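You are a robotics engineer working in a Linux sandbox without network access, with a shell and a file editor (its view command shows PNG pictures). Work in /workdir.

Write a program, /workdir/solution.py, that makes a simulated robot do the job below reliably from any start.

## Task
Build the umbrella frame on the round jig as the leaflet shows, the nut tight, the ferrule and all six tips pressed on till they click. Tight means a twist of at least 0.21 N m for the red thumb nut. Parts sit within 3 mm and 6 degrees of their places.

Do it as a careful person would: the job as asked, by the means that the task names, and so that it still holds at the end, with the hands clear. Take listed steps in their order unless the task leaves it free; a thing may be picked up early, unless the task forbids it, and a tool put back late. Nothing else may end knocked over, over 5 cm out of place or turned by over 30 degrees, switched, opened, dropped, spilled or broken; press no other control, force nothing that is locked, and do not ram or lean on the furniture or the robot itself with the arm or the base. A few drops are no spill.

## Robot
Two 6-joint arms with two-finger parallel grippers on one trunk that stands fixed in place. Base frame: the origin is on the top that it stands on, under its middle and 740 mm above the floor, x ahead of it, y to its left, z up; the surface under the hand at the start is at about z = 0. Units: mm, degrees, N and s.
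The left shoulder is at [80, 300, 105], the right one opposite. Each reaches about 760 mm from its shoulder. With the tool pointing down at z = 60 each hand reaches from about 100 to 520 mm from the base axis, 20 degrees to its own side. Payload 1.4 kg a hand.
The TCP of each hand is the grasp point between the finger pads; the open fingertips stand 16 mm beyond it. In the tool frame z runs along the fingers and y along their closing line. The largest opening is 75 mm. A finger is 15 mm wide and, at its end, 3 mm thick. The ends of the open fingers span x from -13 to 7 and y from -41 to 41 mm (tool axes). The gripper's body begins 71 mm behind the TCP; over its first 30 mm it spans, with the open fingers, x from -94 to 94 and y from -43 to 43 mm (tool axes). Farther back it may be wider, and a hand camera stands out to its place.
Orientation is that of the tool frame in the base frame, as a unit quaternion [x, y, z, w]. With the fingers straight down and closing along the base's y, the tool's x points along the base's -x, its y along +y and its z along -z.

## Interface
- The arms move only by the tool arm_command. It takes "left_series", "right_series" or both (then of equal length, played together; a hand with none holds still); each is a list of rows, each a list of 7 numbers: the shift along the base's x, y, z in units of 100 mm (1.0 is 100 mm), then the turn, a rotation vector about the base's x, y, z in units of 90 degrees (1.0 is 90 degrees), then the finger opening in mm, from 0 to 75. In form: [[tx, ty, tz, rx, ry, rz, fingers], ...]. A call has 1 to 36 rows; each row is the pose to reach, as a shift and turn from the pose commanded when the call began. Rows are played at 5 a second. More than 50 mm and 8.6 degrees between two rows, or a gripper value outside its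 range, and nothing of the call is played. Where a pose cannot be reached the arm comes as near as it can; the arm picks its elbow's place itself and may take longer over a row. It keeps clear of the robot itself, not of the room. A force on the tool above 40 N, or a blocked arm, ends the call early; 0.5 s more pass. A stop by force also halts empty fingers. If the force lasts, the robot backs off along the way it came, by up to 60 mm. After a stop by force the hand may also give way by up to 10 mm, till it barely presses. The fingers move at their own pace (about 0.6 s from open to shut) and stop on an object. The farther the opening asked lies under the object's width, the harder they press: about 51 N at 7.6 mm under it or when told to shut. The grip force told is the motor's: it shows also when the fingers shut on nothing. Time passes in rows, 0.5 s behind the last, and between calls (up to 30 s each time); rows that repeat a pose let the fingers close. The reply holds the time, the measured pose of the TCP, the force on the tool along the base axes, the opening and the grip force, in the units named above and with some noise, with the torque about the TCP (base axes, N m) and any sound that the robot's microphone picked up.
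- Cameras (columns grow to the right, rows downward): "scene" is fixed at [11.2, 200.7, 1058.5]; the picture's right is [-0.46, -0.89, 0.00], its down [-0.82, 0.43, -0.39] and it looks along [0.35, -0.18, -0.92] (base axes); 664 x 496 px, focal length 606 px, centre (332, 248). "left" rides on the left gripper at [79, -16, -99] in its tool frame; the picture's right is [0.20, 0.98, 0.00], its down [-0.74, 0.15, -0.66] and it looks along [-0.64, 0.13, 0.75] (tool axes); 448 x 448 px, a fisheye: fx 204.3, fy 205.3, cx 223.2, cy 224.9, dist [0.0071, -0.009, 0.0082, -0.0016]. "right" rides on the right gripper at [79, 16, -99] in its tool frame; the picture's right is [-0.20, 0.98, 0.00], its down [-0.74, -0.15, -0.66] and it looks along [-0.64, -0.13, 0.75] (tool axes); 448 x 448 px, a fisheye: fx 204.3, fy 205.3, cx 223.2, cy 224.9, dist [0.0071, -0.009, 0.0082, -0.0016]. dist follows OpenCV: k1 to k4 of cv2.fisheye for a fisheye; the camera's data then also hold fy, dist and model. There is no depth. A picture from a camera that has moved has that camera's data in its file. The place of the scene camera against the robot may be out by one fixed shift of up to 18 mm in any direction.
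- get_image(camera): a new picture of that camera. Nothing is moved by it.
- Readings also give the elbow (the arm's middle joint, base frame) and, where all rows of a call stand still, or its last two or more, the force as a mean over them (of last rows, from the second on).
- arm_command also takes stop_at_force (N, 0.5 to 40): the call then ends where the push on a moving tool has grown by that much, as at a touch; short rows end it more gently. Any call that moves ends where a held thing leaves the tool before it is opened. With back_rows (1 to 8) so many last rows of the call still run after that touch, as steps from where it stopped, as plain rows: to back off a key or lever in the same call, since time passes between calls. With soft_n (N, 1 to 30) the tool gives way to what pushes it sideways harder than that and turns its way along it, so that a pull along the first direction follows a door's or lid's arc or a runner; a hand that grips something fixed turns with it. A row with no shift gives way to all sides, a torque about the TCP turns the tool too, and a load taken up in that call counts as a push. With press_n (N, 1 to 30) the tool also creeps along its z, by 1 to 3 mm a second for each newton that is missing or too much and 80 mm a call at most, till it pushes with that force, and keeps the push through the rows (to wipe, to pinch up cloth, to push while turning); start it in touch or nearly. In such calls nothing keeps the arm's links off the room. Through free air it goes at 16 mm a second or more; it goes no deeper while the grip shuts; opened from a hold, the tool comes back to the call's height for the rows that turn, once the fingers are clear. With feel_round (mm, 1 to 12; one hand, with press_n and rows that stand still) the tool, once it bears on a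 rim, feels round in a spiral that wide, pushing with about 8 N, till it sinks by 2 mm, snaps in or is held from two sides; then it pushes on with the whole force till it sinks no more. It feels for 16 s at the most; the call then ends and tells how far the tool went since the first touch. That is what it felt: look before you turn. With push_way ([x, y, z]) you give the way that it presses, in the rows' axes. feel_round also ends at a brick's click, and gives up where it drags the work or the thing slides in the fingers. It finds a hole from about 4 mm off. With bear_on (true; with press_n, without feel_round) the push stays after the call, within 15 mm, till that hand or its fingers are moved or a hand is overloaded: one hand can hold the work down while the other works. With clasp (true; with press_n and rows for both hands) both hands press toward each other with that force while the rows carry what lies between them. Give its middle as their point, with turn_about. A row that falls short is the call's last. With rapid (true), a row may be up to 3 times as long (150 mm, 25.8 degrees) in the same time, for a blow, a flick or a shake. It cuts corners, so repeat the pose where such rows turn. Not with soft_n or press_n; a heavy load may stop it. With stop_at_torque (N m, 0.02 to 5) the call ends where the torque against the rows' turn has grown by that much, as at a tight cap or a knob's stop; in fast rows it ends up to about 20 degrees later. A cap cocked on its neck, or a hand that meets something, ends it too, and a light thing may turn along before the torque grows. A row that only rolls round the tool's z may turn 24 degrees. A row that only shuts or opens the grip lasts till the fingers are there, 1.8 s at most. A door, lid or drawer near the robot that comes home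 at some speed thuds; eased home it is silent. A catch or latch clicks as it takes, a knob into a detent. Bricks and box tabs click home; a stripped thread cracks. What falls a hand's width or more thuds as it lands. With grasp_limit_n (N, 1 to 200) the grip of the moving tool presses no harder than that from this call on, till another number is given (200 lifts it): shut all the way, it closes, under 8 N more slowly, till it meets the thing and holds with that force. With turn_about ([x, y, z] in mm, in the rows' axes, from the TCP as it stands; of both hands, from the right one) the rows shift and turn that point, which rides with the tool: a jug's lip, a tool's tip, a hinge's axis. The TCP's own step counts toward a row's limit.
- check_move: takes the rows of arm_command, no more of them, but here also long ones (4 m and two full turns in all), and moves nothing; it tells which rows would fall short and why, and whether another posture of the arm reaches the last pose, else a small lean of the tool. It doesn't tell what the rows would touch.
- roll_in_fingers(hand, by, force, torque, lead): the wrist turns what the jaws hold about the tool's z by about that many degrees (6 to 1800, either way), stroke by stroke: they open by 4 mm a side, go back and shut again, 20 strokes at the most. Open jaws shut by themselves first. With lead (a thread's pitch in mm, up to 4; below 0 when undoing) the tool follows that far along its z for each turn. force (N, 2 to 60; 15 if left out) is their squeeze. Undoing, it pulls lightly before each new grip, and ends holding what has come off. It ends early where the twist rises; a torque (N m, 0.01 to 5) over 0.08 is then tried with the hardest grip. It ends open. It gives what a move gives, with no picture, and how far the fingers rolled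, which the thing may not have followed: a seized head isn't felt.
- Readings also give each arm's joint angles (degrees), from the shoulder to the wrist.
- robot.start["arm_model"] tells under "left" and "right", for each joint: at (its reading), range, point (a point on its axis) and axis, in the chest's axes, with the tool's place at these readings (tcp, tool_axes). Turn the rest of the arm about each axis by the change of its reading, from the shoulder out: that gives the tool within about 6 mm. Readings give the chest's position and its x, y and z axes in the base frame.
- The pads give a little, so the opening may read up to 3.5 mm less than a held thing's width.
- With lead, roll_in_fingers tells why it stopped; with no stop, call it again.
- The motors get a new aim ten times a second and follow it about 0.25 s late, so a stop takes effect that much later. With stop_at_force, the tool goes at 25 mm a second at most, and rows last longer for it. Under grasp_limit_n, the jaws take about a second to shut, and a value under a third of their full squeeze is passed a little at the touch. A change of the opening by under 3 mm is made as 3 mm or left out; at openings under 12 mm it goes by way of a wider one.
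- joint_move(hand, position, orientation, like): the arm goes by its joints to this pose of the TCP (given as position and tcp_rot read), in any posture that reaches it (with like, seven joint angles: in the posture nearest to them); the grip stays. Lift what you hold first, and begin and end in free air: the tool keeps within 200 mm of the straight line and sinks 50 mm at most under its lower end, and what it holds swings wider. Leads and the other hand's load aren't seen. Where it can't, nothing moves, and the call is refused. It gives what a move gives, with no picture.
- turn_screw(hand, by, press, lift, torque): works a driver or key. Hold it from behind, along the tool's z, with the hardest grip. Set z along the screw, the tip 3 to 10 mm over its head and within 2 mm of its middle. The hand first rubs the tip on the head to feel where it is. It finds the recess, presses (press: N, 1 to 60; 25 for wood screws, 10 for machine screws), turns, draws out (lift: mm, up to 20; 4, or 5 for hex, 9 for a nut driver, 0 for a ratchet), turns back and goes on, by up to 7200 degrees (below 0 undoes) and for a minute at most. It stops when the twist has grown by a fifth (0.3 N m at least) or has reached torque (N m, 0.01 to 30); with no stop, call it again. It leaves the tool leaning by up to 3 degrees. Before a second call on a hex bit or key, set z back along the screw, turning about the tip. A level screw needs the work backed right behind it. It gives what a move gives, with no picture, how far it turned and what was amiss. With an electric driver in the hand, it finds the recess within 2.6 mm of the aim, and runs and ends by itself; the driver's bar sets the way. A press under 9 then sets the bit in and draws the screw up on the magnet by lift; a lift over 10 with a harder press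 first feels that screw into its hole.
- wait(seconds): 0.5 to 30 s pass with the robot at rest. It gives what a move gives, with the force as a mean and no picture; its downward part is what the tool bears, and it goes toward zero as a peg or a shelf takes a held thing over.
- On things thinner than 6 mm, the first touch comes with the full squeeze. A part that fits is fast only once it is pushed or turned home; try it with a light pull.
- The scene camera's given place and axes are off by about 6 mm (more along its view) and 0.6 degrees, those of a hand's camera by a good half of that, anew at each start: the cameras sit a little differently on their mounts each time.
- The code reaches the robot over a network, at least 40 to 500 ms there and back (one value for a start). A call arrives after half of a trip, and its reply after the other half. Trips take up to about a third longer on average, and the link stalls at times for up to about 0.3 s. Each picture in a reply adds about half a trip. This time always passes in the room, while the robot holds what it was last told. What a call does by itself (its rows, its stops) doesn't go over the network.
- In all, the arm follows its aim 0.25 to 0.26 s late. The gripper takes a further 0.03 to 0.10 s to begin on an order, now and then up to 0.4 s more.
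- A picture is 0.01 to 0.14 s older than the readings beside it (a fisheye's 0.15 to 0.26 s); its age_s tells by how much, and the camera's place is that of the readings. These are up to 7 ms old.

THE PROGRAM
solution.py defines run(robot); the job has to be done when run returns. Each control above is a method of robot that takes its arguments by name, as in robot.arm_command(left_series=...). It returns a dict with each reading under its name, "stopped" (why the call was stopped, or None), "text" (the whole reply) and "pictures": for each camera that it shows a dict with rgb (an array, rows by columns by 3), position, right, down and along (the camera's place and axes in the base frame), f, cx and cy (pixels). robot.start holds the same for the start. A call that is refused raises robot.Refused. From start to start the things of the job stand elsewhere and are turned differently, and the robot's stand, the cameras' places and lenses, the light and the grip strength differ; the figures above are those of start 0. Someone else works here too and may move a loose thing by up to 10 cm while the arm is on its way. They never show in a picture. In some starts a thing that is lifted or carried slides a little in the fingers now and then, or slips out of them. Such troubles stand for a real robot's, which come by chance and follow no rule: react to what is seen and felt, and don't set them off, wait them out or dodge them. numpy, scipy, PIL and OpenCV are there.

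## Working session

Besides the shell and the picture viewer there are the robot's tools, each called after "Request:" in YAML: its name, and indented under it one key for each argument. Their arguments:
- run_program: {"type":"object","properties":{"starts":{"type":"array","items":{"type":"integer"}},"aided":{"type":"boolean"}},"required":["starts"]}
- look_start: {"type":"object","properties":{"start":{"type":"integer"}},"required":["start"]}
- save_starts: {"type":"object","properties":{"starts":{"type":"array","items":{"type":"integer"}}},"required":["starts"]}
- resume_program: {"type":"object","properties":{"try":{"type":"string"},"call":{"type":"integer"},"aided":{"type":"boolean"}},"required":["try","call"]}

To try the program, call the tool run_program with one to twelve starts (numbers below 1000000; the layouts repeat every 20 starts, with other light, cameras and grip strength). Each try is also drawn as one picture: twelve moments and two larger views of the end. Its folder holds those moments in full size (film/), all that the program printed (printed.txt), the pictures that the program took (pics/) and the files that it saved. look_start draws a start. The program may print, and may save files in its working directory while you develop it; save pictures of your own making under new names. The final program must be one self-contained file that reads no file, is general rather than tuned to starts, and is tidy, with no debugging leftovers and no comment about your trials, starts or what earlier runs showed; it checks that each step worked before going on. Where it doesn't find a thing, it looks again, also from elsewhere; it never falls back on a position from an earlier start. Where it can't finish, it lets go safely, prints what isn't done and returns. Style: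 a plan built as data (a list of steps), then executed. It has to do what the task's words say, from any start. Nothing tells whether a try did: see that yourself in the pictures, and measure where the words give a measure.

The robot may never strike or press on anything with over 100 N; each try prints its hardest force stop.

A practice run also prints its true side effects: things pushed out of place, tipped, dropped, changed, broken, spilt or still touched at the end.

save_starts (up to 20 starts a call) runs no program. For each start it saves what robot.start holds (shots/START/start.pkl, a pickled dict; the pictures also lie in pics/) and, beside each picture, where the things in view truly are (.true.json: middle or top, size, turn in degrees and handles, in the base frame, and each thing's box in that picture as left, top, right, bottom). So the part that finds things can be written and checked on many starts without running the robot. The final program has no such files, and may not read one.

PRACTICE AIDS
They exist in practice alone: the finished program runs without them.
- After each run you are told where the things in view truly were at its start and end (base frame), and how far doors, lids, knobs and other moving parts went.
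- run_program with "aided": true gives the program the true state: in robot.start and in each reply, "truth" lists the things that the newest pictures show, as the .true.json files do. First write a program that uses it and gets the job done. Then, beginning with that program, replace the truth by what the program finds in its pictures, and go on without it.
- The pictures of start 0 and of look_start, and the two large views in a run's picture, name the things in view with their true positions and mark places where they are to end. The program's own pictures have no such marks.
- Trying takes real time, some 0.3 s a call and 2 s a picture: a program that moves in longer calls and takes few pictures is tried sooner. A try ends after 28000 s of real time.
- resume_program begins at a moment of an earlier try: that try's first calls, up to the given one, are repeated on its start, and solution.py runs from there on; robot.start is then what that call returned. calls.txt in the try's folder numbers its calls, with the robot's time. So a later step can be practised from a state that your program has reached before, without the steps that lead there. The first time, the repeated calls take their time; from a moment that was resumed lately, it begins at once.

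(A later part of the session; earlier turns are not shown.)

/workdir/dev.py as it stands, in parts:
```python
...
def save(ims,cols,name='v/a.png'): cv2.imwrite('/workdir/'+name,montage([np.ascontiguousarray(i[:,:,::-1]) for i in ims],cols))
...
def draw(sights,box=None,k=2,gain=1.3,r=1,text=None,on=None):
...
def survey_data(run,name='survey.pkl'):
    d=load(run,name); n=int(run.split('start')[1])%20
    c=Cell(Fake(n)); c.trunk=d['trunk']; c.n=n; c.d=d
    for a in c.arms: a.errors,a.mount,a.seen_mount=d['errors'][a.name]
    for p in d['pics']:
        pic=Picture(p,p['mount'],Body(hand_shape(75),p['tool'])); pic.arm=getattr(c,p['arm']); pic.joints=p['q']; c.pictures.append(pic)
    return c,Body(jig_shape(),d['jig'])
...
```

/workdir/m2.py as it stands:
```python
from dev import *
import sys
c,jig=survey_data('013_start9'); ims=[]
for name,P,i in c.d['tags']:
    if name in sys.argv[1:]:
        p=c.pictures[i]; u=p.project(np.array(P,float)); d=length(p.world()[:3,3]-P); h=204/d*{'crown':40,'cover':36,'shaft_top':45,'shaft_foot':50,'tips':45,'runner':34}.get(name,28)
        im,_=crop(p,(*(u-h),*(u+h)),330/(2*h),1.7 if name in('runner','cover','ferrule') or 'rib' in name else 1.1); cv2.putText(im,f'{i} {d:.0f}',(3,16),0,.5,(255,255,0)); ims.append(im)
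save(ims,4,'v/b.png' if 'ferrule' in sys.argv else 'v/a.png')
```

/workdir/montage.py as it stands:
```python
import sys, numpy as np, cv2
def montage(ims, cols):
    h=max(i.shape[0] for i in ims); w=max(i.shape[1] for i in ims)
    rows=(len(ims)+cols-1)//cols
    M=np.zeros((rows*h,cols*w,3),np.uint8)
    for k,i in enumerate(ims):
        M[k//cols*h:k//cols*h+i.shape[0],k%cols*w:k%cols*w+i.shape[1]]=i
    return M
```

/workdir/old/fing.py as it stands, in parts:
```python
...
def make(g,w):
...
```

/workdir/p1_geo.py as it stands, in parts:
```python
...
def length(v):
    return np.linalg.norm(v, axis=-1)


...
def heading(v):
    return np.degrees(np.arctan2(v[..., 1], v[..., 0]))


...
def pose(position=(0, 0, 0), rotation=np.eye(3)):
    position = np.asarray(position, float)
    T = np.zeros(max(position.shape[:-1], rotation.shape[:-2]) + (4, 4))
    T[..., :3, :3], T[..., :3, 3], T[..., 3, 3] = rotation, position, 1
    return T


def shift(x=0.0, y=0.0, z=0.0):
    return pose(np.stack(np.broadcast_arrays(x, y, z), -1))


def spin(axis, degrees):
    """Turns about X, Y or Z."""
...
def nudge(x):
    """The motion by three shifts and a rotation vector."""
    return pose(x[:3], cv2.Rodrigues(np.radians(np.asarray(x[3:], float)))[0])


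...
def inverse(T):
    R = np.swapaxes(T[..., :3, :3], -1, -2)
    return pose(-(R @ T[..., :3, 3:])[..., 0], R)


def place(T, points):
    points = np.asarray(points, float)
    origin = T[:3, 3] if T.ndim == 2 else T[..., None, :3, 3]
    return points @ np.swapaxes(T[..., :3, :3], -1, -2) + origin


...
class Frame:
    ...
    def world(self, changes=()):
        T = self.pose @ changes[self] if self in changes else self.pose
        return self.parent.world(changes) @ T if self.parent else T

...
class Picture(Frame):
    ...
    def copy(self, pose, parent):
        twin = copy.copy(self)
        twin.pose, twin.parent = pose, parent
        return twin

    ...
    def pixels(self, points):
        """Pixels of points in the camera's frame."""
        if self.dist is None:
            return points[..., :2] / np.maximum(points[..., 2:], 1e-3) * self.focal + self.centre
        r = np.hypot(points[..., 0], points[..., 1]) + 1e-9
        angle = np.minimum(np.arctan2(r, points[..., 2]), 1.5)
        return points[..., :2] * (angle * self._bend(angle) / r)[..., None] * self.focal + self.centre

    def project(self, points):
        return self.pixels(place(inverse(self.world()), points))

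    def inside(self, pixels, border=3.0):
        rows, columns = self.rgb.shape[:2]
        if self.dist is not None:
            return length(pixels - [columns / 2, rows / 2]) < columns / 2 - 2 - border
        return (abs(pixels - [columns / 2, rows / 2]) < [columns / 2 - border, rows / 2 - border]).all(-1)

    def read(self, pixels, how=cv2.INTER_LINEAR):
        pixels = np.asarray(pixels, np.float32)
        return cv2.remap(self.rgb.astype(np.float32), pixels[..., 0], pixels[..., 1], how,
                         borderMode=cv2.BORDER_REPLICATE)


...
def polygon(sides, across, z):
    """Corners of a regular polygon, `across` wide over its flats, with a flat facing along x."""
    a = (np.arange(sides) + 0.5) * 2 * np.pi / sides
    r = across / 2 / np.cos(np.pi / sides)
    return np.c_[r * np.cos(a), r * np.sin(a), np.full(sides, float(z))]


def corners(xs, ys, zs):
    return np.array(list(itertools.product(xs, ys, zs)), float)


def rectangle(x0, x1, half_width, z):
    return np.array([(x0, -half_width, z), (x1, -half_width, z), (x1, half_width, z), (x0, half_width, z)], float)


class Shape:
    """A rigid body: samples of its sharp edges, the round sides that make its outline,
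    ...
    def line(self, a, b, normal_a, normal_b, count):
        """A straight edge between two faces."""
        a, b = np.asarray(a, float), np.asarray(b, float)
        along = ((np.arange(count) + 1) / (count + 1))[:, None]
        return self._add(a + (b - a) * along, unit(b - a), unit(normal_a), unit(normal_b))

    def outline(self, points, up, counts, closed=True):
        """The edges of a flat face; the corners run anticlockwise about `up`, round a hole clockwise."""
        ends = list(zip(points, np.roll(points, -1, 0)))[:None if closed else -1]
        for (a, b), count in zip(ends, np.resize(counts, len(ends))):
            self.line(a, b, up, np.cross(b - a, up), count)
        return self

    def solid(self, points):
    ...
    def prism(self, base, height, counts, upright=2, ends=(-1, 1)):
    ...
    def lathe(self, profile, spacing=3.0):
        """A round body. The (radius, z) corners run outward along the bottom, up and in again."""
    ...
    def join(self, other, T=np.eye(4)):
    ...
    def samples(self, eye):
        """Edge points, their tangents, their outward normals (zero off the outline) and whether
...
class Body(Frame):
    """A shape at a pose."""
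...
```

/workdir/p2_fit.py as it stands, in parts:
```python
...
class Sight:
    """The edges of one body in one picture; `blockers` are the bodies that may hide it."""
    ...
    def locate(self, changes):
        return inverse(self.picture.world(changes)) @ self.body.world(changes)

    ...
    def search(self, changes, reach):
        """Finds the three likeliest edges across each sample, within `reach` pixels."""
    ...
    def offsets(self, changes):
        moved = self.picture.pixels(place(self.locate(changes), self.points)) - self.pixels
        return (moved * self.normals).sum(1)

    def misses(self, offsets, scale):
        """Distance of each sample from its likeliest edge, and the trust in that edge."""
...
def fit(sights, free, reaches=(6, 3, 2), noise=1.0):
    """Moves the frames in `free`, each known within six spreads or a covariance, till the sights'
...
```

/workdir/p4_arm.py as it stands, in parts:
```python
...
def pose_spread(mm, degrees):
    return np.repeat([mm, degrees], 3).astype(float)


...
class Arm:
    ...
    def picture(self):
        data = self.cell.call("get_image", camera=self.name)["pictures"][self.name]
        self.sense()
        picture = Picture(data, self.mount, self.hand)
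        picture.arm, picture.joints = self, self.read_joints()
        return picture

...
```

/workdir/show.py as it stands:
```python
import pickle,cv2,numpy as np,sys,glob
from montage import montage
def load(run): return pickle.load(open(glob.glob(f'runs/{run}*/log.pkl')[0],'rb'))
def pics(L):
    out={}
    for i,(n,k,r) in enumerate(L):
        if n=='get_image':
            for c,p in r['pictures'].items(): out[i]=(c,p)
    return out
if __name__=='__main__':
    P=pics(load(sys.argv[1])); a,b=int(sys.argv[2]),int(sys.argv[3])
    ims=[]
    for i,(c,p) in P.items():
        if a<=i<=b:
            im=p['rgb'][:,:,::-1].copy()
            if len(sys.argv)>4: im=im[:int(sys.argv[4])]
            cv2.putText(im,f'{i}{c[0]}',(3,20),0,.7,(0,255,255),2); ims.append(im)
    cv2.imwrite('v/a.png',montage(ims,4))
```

View /workdir/v/a.png

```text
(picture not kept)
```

```bash
cd /workdir; sed -i "s#save(ims,4)#save(ims,4,'v/b.png' if 'ferrule' in sys.argv else 'v/a.png')#" m2.py; rm -f v/b.png; python3 m2.py ferrule rib_head rib_peg rib_mid
```

```text
(no output)
```

View /workdir/v/b.png

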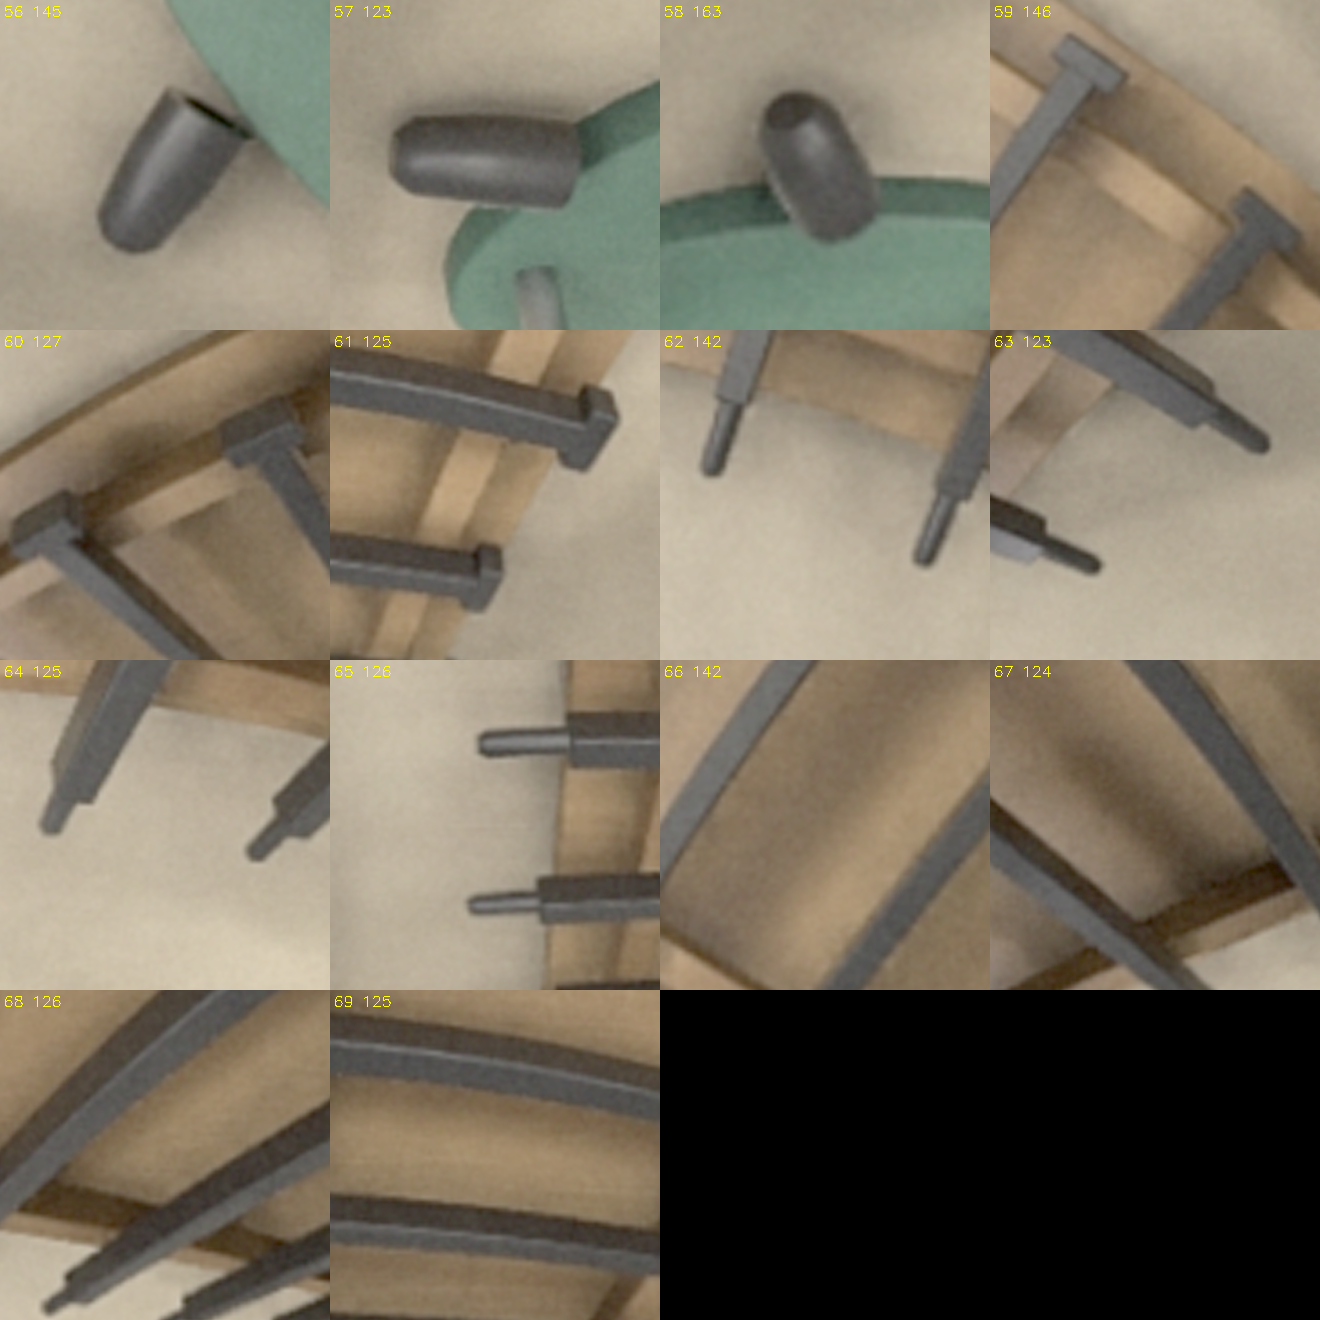

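```bash
cd /workdir; export OMP_NUM_THREADS=1; cat >> dev.py <<'E'
def bundle(make,P,pics,T,spread,blockers=(),reaches=(7,5,3,2,2,1.5),cam=(.6,.15),fixed=(),weight=1):
    """fit params P (dict name->value), body pose T and picture poses."""
    names=[k for k in P if k not in fixed]; P=dict(P); body=Body(make(**P),T.copy()); cams=[p.copy(p.pose,p.parent) for p in pics]; xs=np.zeros(len(names)+6+6*len(cams))
    pri=np.r_[np.full(len(names),2.),spread,np.tile(pose_spread(*cam),len(cams))].clip(1e-3)**-2
    for reach in reaches:
        body.shape=make(**P); S=[Sight(p,body,[p.parent,*blockers]) for p in cams]; var=[make(**{**P,k:P[k]+1e-4}) for k in names]; J=[]
        for i,s in enumerate(S):
            s.search({},reach); j=np.zeros((len(s.points),len(xs))); M=s.locate({}); eye=inverse(M)[:3,3]
            for k,v in enumerate(var):
                pts=v.samples(eye)[0]
                if len(pts)==len(body.shape.samples(eye)[0]): j[:,k]=((s.picture.pixels(place(M,pts[s.index]))-s.pixels)*s.normals).sum(1)/1e-4
            for k in range(6):
                j[:,len(names)+k]=s.offsets({body:nudge(.01*np.eye(6)[k])})/.01; j[:,len(names)+6+6*i+k]=s.offsets({s.picture:nudge(.01*np.eye(6)[k])})/.01
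            J.append(j)
        x=np.zeros(len(xs)); pull=np.r_[np.zeros(len(names)+6),np.ones(6*len(cams))]
        for sc in np.geomspace(reach*.7,max(reach*.25,.6),5):
            H=np.diag(pri); g=pri*(x+xs*pull)
            for s,j in zip(S,J):
                m,t=s.misses(j@x,sc); w=j.T*t/max(.5,sc)**2; H=H+w@j; g=g+w@m
            x=x-np.linalg.solve(H,g)
        xs+=x
        for k,n in enumerate(names): P[n]+=x[k]
        body.pose=body.pose@nudge(x[len(names):len(names)+6])
        for i,p in enumerate(cams): p.pose=p.pose@nudge(x[len(names)+6+6*i:][:6])
    body.shape=make(**P); sd=np.sqrt(np.diag(np.linalg.inv(H))); S=[Sight(p,body,[p.parent,*blockers]) for p in cams]
    print(' '.join(f'{n}={P[n]:.2f}({e:.2f})' for n,e in zip(names,sd)),'| at',body.pose[:3,3],'yaw %.1f'%heading(body.pose[:,0]),'axis',body.pose[:3,2])
    return S,P
E
cat > g1.py <<'E'
from dev import *
c,jig=survey_data('013_start9'); V=lambda *n:[c.pictures[i] for k,_,i in c.d['tags'] if k in n]
flat=[6,6,.3,0,0,0]; ims=[]
def go(name,make,P,pics,T,spread=flat,show=2,gain=1.3,**k):
    print(name,end=': '); S,P=bundle(make,P,pics,T,spread,**k)
    for s in S[:show]: ims.append(draw([s],'auto',320,gain,1.2,name))
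    return S,P
tube=lambda r,h,b:Shape().tube(r,0,h,b,1.5)
go('cover',tube,dict(r=25,h=8,b=4.5),V('cover'),shift(352,232))
go('washer',tube,dict(r=16,h=8,b=4.5),V('washer'),shift(229,169))
go('spacer',tube,dict(r=10.5,h=20,b=7.3),V('spacer'),shift(284,246))
go('nut',tube,dict(r=14,h=14,b=4.2),V('nut'),shift(371,60))
run=lambda r,h,b,w,z1,z2:Shape().lathe([(b,0),(r,0),(r,z1),(w,z1),(w,z2),(r,z2),(r,h),(b,h)],1.5)
go('runner',run,dict(r=19,h=32,b=7.2,w=14,z1=6,z2=26),V('runner')+[p for p in c.pictures[:22] if length(p.world()[:3,3]-[168,-178,16])<260 and p.inside(p.project([168,-178,16.]),30)],shift(167,-177))
def crown(af,h,bore,neck,head,r0,r1,floor):
    s=Shape(); a=af/2; t=a*np.tan(np.pi/6); top=[]
    for k in range(6): top+=list(place(spin(Z,60*k),[(a,-t,h),(a,-neck,h),(r1,-neck,h),(r1,-head,h),(r0,-head,h),(r0,head,h),(r1,head,h),(r1,neck,h),(a,neck,h)]))
    s.outline(np.array(top),Z,[4,3,1,2,5,2,1,3,4]).outline(polygon(6,bore,h)[::-1],Z,3).prism(polygon(6,af,0),h,8,4,ends=(-1,))
    for k in range(6): s.join(Shape().line((a,-neck,floor),(a,neck,floor),X,Z,3),spin(Z,60*k))
    return s
go('crown',crown,dict(af=52,h=16,bore=11,neck=3.5,head=6.5,r0=13.5,r1=19,floor=6),V('crown'),shift(153,39)@spin(Z,75),[6,6,.3,0,0,5],show=4)
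boss=lambda af,hole,z:Shape().prism(polygon(6,af,13.2),z-13.2,6,6,ends=(1,)).outline(polygon(6,hole,z)[::-1],Z,4).tube(23.6,9.3,13.2)
go('boss',boss,dict(af=34,hole=12,z=40.2),V('boss'),jig.pose,[2,2,.3,0,0,1])
save(ims,4)
E
rm -f v/a.png; python3 g1.py
```

```text
cover: r=24.93(0.08) h=7.11(0.08) b=4.42(0.08) | at [353.91 233.86  -0.28] yaw 0.0 axis [-0. -0.  1.]
washer: r=15.83(0.06) h=7.41(0.10) b=4.33(0.06) | at [232.14 168.93  -0.03] yaw 0.0 axis [-0. -0.  1.]
spacer: r=10.46(0.05) h=19.33(0.14) b=7.18(0.05) | at [284.98 245.59  -0.24] yaw 0.0 axis [-0. -0.  1.]
nut: r=13.66(0.05) h=12.74(0.11) b=4.16(0.06) | at [371.52  59.07  -0.16] yaw 0.0 axis [ 0. -0.  1.]
runner: r=16.07(0.11) h=30.32(0.52) b=9.91(0.13) w=13.61(0.25) z1=6.68(0.62) z2=22.45(0.57) | at [ 173.8  -175.8    -0.04] yaw 0.0 axis [-0. -0.  1.]
crown: af=49.41(0.27) h=17.60(0.25) bore=16.14(0.19) neck=3.86(0.09) head=7.47(0.09) r0=13.46(0.09) r1=18.97(0.14) floor=7.33(0.32) | at [152.39  40.82  -0.91] yaw 75.7 axis [-0.  0.  1.]
boss: af=34.20(0.10) hole=11.91(0.10) z=40.28(0.19) | at [322.04 -94.67  -0.37] yaw 30.9 axis [0. 0. 1.]
```

View /workdir/v/a.png

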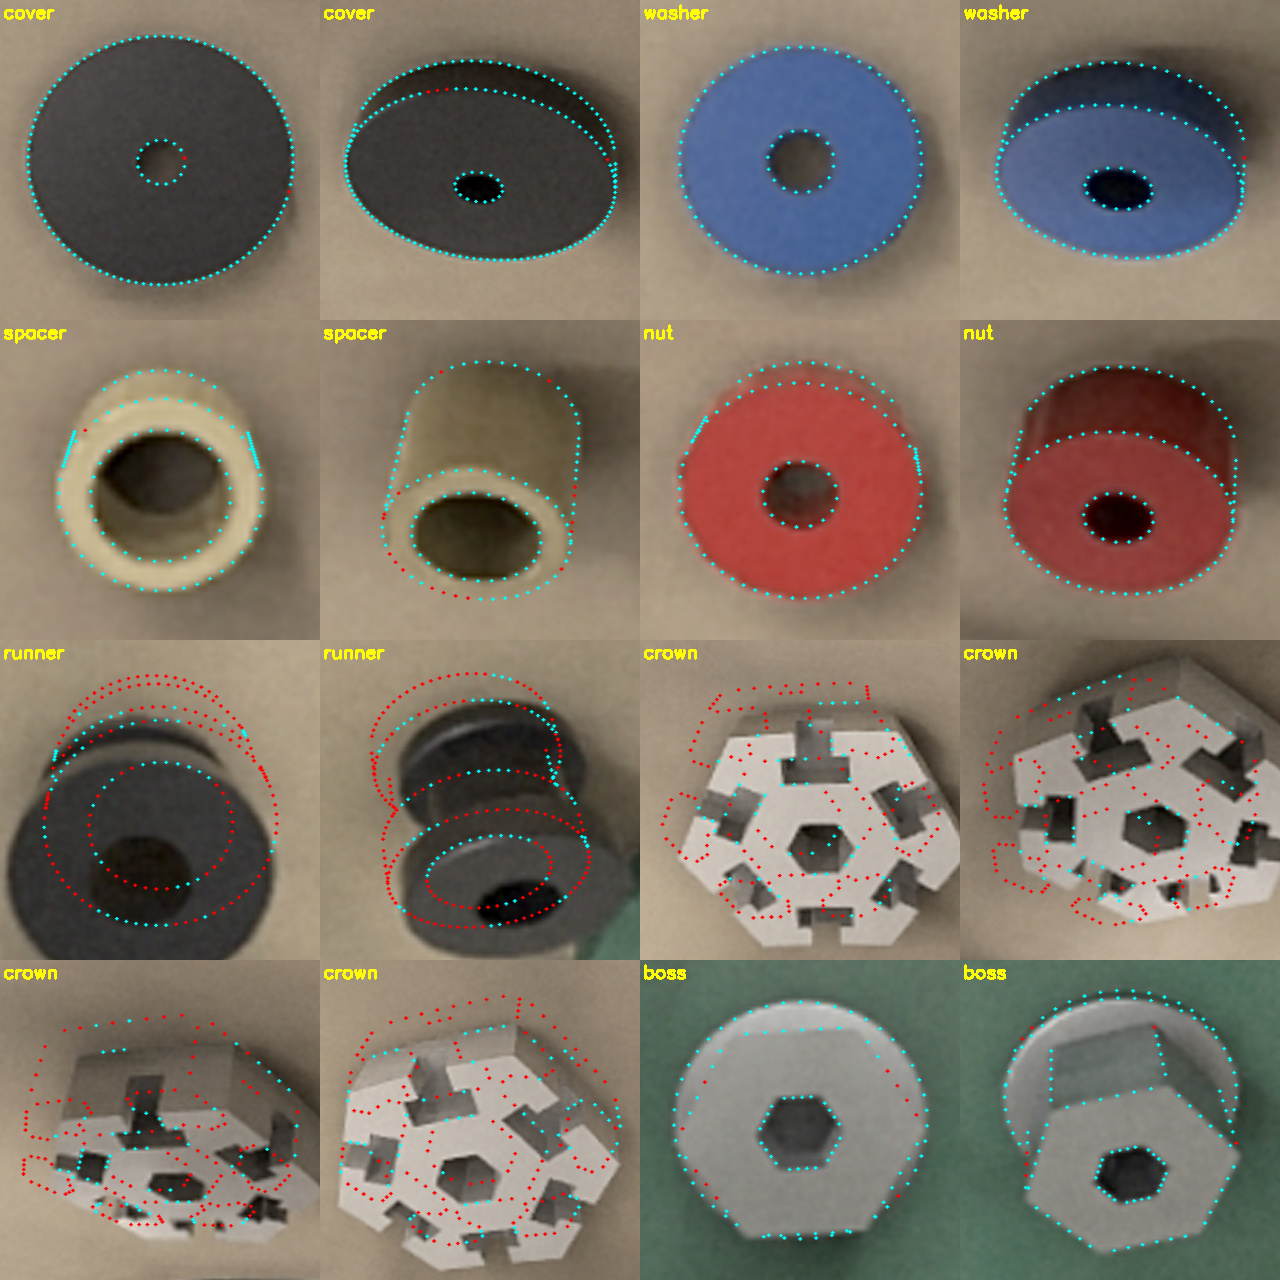

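```bash
cd /workdir; export OMP_NUM_THREADS=1; cat > g2.py <<'E'
from dev import *
c,jig=survey_data('013_start9'); V=lambda *n:[c.pictures[i] for k,_,i in c.d['tags'] if k in n]
near=lambda P,d=260:[p for p in c.pictures[:22] if length(p.world()[:3,3]-P)<d and p.inside(p.project(np.array(P,float)),30)]
flat=[6,6,.3,0,0,0]; ims=[]
def go(name,make,P,pics,T,spread=flat,show=2,gain=1.3,yaws=(0,),**k):
    sh=make(**P); best=(-1,)
    for dx,dy,a in itertools.product((-6,0,6),(-6,0,6),yaws):
        b=Body(sh,shift(dx,dy)@T@spin(Z,a)); S=[Sight(p,b,[p.parent]) for p in pics]; fit(S,{b:spread},(7,4,2)); best=max(best,(np.mean([s.match for s in S]),dx,dy,a,b.pose))
    print(name,'%.2f'%best[0],end=': '); S,P=bundle(make,P,pics,best[-1],spread,reaches=(4,3,3,2,2,1.5),**k)
    for s in S[:show]: ims.append(draw([s],'auto',320,gain,1.2,name))
    return S,P
run=lambda r,h,b,w,z1,z2:Shape().lathe([(b,0),(r,0),(r,z1),(w,z1),(w,z2),(r,z2),(r,h),(b,h)],1.5)
def crown(af,h,bore,neck,head,r0,r1,floor):
    s=Shape(); a=af/2; t=a*np.tan(np.pi/6); top=[]
    for k in range(6): top+=list(place(spin(Z,60*k),[(a,-t,h),(a,-neck,h),(r1,-neck,h),(r1,-head,h),(r0,-head,h),(r0,head,h),(r1,head,h),(r1,neck,h),(a,neck,h)]))
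    s.outline(np.array(top),Z,[4,3,1,2,5,2,1,3,4]).outline(polygon(6,bore,h)[::-1],Z,3).prism(polygon(6,af,0),h,8,4,ends=(-1,))
    for k in range(6): s.join(Shape().line((a,-neck,floor),(a,neck,floor),X,Z,3),spin(Z,60*k))
    return s
def shaft(af,rc,z0,z1,z2,rt,z3): return Shape().prism(polygon(6,af,z1),z2-z1,3,25,ends=(1,)).tube(rc,z0,z1,0,1.5).lathe([(0,z2),(rt,z2),(rt,z3-1),(rt-1,z3),(0,z3)],1.5)
def tip(r,h,b,k1,k2): return Shape().lathe([(b,0),(r,0),(r,h-k1),(r*.87,h-k1*.5),(k2,h-k1*.13),(1,h),(0,h)],1.)
def ferrule(r,h,b,r1,r2,r3): return Shape().lathe([(b,0),(r,0),(r1,12),(r2,h-5),(r3,h),(0,h)],1.)
def rib(w,hh,hw,hl,end,pr,L):
    base=np.array([(0,-hw),(hl,-hw),(hl,-w),(end,-w),(end,w),(hl,w),(hl,hw),(0,hw)]); s=Shape().prism(np.c_[base,np.full(8,-hh)],2*hh,[3,2,40,3,40,2,3,6],3); s.solids=[]
    s.solid(corners((0,hl),(-hw,hw),(-hh,hh))).solid(corners((hl,end),(-w,w),(-hh,hh)))
    return s.join(Shape().lathe([(0,end),(pr,end),(pr,L-1),(pr-.7,L),(0,L)],1.5),spin(Y,90))
if __name__=='__main__':
    go('runner',run,dict(r=19,h=32,b=7.2,w=14,z1=6,z2=26),V('runner')+near([168,-178,16]),shift(167,-180))
    go('crown',crown,dict(af=52,h=16,bore=11,neck=3.5,head=6.5,r0=13.5,r1=19,floor=6),V('crown'),shift(156,39)@spin(Z,75),[6,6,.3,0,0,5],show=4)
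    go('shaft',shaft,dict(af=11,rc=11,z0=40,z1=44,z2=111,rt=4,z3=151),V('shaft_foot','shaft_top')[::-1],shift(456,330),[6,6,.01,1,1,15],show=6,yaws=(0,30))
    go('tip',tip,dict(r=6,h=26,b=2.7,k1=6,k2=3),V('tips'),shift(456-13,186,16)@spin(Y,90),[1,6,6,1,3,0],show=4)
    save(ims,4)
E
rm -f v/a.png; time python3 g2.py
```

```text
runner 0.24: r=19.36(0.09) h=25.26(0.33) b=7.33(0.10) w=13.55(0.25) z1=3.33(0.38) z2=21.42(0.45) | at [ 183.6  -174.91    0.03] yaw 0.0 axis [-0. -0.  1.]
crown 0.67: af=52.37(0.19) h=15.89(0.14) bore=12.09(0.11) neck=3.32(0.04) head=6.32(0.05) r0=15.22(0.07) r1=20.97(0.09) floor=7.09(0.20) | at [160.51  38.87   0.26] yaw 75.7 axis [0. 0. 1.]
shaft 0.55: Traceback (most recent call last):
  File "/workdir/g2.py", line 29, in <module>
    go('shaft',shaft,dict(af=11,rc=11,z0=40,z1=44,z2=111,rt=4,z3=151),V('shaft_foot','shaft_top')[::-1],shift(456,330),[6,6,.01,1,1,15],show=6,yaws=(0,30))
    ~~^^^^^^^^^^^^^^^^^^^^^^^^^^^^^^^^^^^^^^^^^^^^^^^^^^^^^^^^^^^^^^^^^^^^^^^^^^^^^^^^^^^^^^^^^^^^^^^^^^^^^^^^^^^^^^^^^^^^^^^^^^^^^^^^^^^^^^^^^^^^^^^^^^^^^
  File "/workdir/g2.py", line 9, in go
    print(name,'%.2f'%best[0],end=': '); S,P=bundle(make,P,pics,best[-1],spread,reaches=(4,3,3,2,2,1.5),**k)
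                                             ~~~~~~^^^^^^^^^^^^^^^^^^^^^^^^^^^^^^^^^^^^^^^^^^^^^^^^^^^^^^^^^
  File "/workdir/dev.py", line 61, in bundle
    body.shape=make(**P); S=[Sight(p,body,[p.parent,*blockers]) for p in cams]; var=[make(**{**P,k:P[k]+1e-4}) for k in names]; J=[]
               ~~~~^^^^^
  File "/workdir/g2.py", line 19, in shaft
    def shaft(af,rc,z0,z1,z2,rt,z3): return Shape().prism(polygon(6,af,z1),z2-z1,3,25,ends=(1,)).tube(rc,z0,z1,0,1.5).lathe([(0,z2),(rt,z2),(rt,z3-1),(rt-1,z3),(0,z3)],1.5)
                                            ~~~~~~~~~~~~~~~~~~~~~~~~~~~~~~~~~~~~~~~~~~~~~~~~~~~~~~~~~^^^^^^^^^^^^^^^^
  File "/workdir/p1_geo.py", line 256, in tube
    return self.lathe([(bore, z0), (radius, z0), (radius, z1), (bore, z1)], spacing)
           ~~~~~~~~~~^^^^^^^^^^^^^^^^^^^^^^^^^^^^^^^^^^^^^^^^^^^^^^^^^^^^^^^^^^^^^^^
  File "/workdir/p1_geo.py", line 252, in lathe
    self.solid(np.r_[polygon(sides, r0 * across, z0), polygon(sides, r1 * across, z1)])
    ~~~~~~~~~~^^^^^^^^^^^^^^^^^^^^^^^^^^^^^^^^^^^^^^^^^^^^^^^^^^^^^^^^^^^^^^^^^^^^^^^^^
  File "/workdir/p1_geo.py", line 214, in solid
    planes = ConvexHull(points).equations
             ~~~~~~~~~~^^^^^^^^
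  File "scipy/spatial/_qhull.pyx", line 2492, in scipy.spatial._qhull.ConvexHull.__init__
  File "scipy/spatial/_qhull.pyx", line 356, in scipy.spatial._qhull._Qhull.__init__
scipy.spatial._qhull.QhullError: QH6013 qhull input error: input is less than 3-dimensional since all points have the same x coordinate    0

While executing:  | qhull i Qt
Options selected for Qhull 2020.2.r 2020/08/31:
  run-id 2045972128  incidence  Qtriangulate  _pre-merge  _zero-centrum
  _max-width 0.0094  Error-roundoff 3.7e-14  _one-merge 2.6e-13
  _near-inside 1.3e-12  Visible-distance 7.3e-14  U-max-coplanar 7.3e-14
  Width-outside 1.5e-13  _wide-facet 4.4e-13  _maxoutside 2.9e-13


real	0m3.664s
user	0m3.417s
sys	0m0.162s
```

View /workdir/v/a.png

```text
The path /workdir/v/a.png does not exist. Please provide a valid path.
```

```bash
cd /workdir; export OMP_NUM_THREADS=1; python3 - <<'E'
s=open('g2.py').read()
s=s.replace("shift(167,-180))","shift(182,-176))").replace("shift(156,39)@","shift(160,39)@").replace("shift(456,330),[6,6,.01,1,1,15]","shift(452.5,335),[3,3,.01,.5,.5,15]").replace("shift(456-13,186,16)","shift(457-13,191,16)")
s=s.replace("dict(af=11,rc=11,z0=40,z1=44,z2=111,rt=4,z3=151)","dict(af=11,rc=11,z0=36,z1=41,z2=111,rt=4,z3=151)").replace("bore=11,neck=3.5,head=6.5,r0=13.5,r1=19,floor=6","bore=12,neck=3.5,head=6.5,r0=15,r1=21,floor=7")
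open('g2.py','w').write(s)
E
rm -f v/a.png; time python3 g2.py 2>&1 | tail -8 | cut -c1-250
```

```text
runner 0.59: r=18.84(0.07) h=29.98(0.20) b=7.17(0.07) w=12.42(0.15) z1=0.08(0.22) z2=21.89(0.21) | at [ 182.71 -175.4     1.28] yaw 0.0 axis [-0. -0.  1.]
crown 0.77: af=52.40(0.19) h=15.90(0.14) bore=12.09(0.11) neck=3.32(0.04) head=6.32(0.05) r0=15.22(0.07) r1=20.98(0.09) floor=7.09(0.20) | at [160.53  38.84   0.18] yaw 75.7 axis [0. 0. 1.]
shaft 0.58: af=12.05(0.05) rc=10.92(0.04) z0=35.22(0.45) z1=40.87(0.43) z2=109.79(0.29) rt=3.85(0.02) z3=150.10(0.26) | at [451.62 334.56  -0.  ] yaw 30.4 axis [ 0. -0.  1.]
tip 0.74: r=6.00(0.04) h=25.59(0.29) b=2.53(0.11) k1=4.98(0.51) k2=4.28(0.34) | at [442.51 191.62  15.12] yaw -179.6 axis [ 1.    0.01 -0.01]
real	0m5.114s
user	0m4.760s
sys	0m0.146s
```

View /workdir/v/a.png

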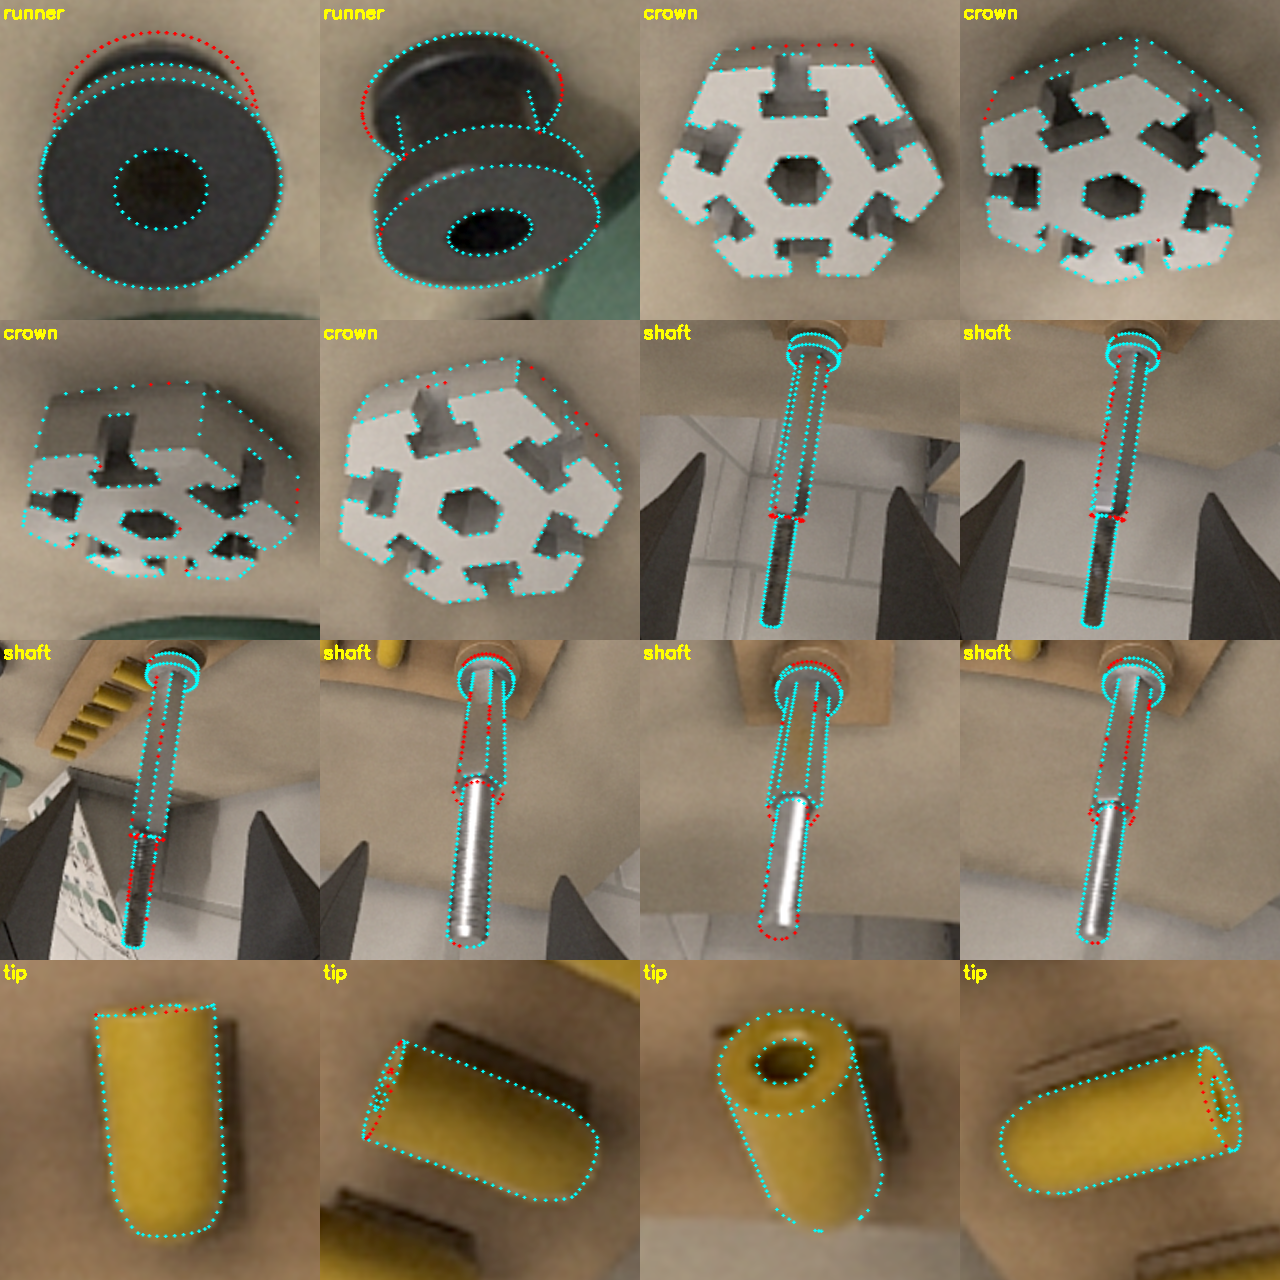

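```bash
cd /workdir; export OMP_NUM_THREADS=1; cat > g3.py <<'E'
from g2 import *
run=lambda r,h,b,w,z1,z2,r0:Shape().lathe([(b,0),(r0,0),(r0,z1),(w,z1),(w,z2),(r,z2),(r,h),(b,h)],1.5)
go('runner',run,dict(r=19,h=32,b=7.2,w=12.5,z1=5,z2=23.5,r0=17),V('runner')+near([182,-176,16]),shift(182.7,-175.4),gain=1.8)
sh=lambda rs,zs,**k:shaft(**k).tube(rs,8,zs,0,1.5)
go('shaft',sh,dict(af=12,rc=11,z0=36,z1=41,z2=107,rt=4,z3=151,rs=15,zs=30),V('shaft_foot','shaft_top')[::-1],shift(451.6,334.6)@spin(Z,30),[3,3,.01,.5,.5,5],show=2)
go('ferrule',ferrule,dict(r=8,h=32,b=5,r1=8,r2=7,r3=4),V('ferrule'),shift(274,-203,8)@spin(Z,-90)@spin(Y,90),[1,6,6,10,3,0],show=3,gain=1.6)
T=shift(268,-409,20); G=shift(10,-3)@spin(Z,1.3)
for P in ([233,-425,20],[196,-432,20]):
  go('rib',rib,dict(w=3,hh=4,hw=6,hl=5,end=119,pr=2,L=133),V('rib_head','rib_peg','rib_mid'),G@shift(*P)@spin(Z,106+180)@shift(-66.5),[6,6,2,0,.5,2],show=0,gain=1.6)
def tiprack(x0,x1,w,h,y): return Shape().prism(rectangle(x0,x1,w,0)+[0,y,0],h,[40,10],1)
go('tiprack',tiprack,dict(x0=-30,x1=228,w=30,h=8,y=0),V('tips','shaft_foot')+near([455,230,5],330),shift(451.6,334.6)@spin(Z,-88.7),[.01,.01,.1,0,0,1],show=2,fixed=())
def ribrack(l,w,h,y1,y2,rw,rh,rl):
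    s=Shape().prism(rectangle(-l,l,w,0),h,[40,20],1)
    for y in (y1,y2): s.prism(rectangle(-rl,rl,rw,h)+[0,y,0],rh-h,[40,2],1,ends=(1,))
    return s
go('ribrack',ribrack,dict(l=114,w=60,h=6,y1=-38,y2=42,rw=5,rh=16,rl=114),V('rib_head','rib_peg','rib_mid')+near([270,-410,5],400),G@shift(251,-417)@spin(Z,16),[6,6,.1,0,0,1],show=3)
save(ims,4)
E
rm -f v/a.png; time python3 g3.py 2>&1 | tail -12 | cut -c1-250
```

```text
runner 0.79: r=18.86(0.06) h=31.56(0.19) b=7.14(0.06) w=12.35(0.15) z1=4.29(0.21) z2=23.78(0.21) r0=16.94(0.09) | at [ 181.97 -175.3     0.67] yaw 0.0 axis [ 0. -0.  1.]
shaft 0.59: af=12.11(0.05) rc=10.97(0.04) z0=34.06(0.14) z1=39.82(0.13) z2=107.82(0.17) rt=3.84(0.02) z3=149.79(0.20) rs=14.05(0.04) zs=26.89(0.12) | at [451.97 334.54   0.  ] yaw 30.4 axis [0. 0. 1.]
ferrule 0.75: r=6.72(0.25) h=33.79(0.84) b=7.56(2.00) r1=7.91(0.09) r2=6.64(0.09) r3=3.96(0.10) | at [ 273.98 -198.89    7.91] yaw 86.7 axis [-0.05 -1.   -0.07]
rib 0.80: w=3.01(0.02) hh=3.41(0.03) hw=5.86(0.06) hl=4.77(0.09) end=119.61(0.30) pr=2.05(0.04) L=132.34(0.33) | at [ 231.99 -357.84   21.24] yaw -73.6 axis [ 0. -0.  1.]
rib 0.80: w=2.88(0.02) hh=3.57(0.03) hw=5.77(0.06) hl=4.54(0.10) end=119.33(0.31) pr=2.02(0.04) L=132.24(0.34) | at [ 194.74 -365.88   21.32] yaw -73.6 axis [ 0. -0.  1.]
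tiprack 0.63: x0=-29.77(0.33) x1=228.88(0.46) w=29.66(0.06) h=9.03(0.11) y=0.27(0.27) | at [451.6  334.6    0.06] yaw -89.4 axis [-0. -0.  1.]
ribrack 0.41: l=115.21(0.17) w=60.03(0.08) h=5.25(0.15) y1=-42.16(0.07) y2=42.06(0.07) rw=3.79(0.02) rh=15.27(0.14) rl=114.86(0.20) | at [ 266.07 -404.05    0.64] yaw 16.4 axis [-0. -0.  1.]
real	0m8.890s
user	0m8.393s
sys	0m0.180s
```

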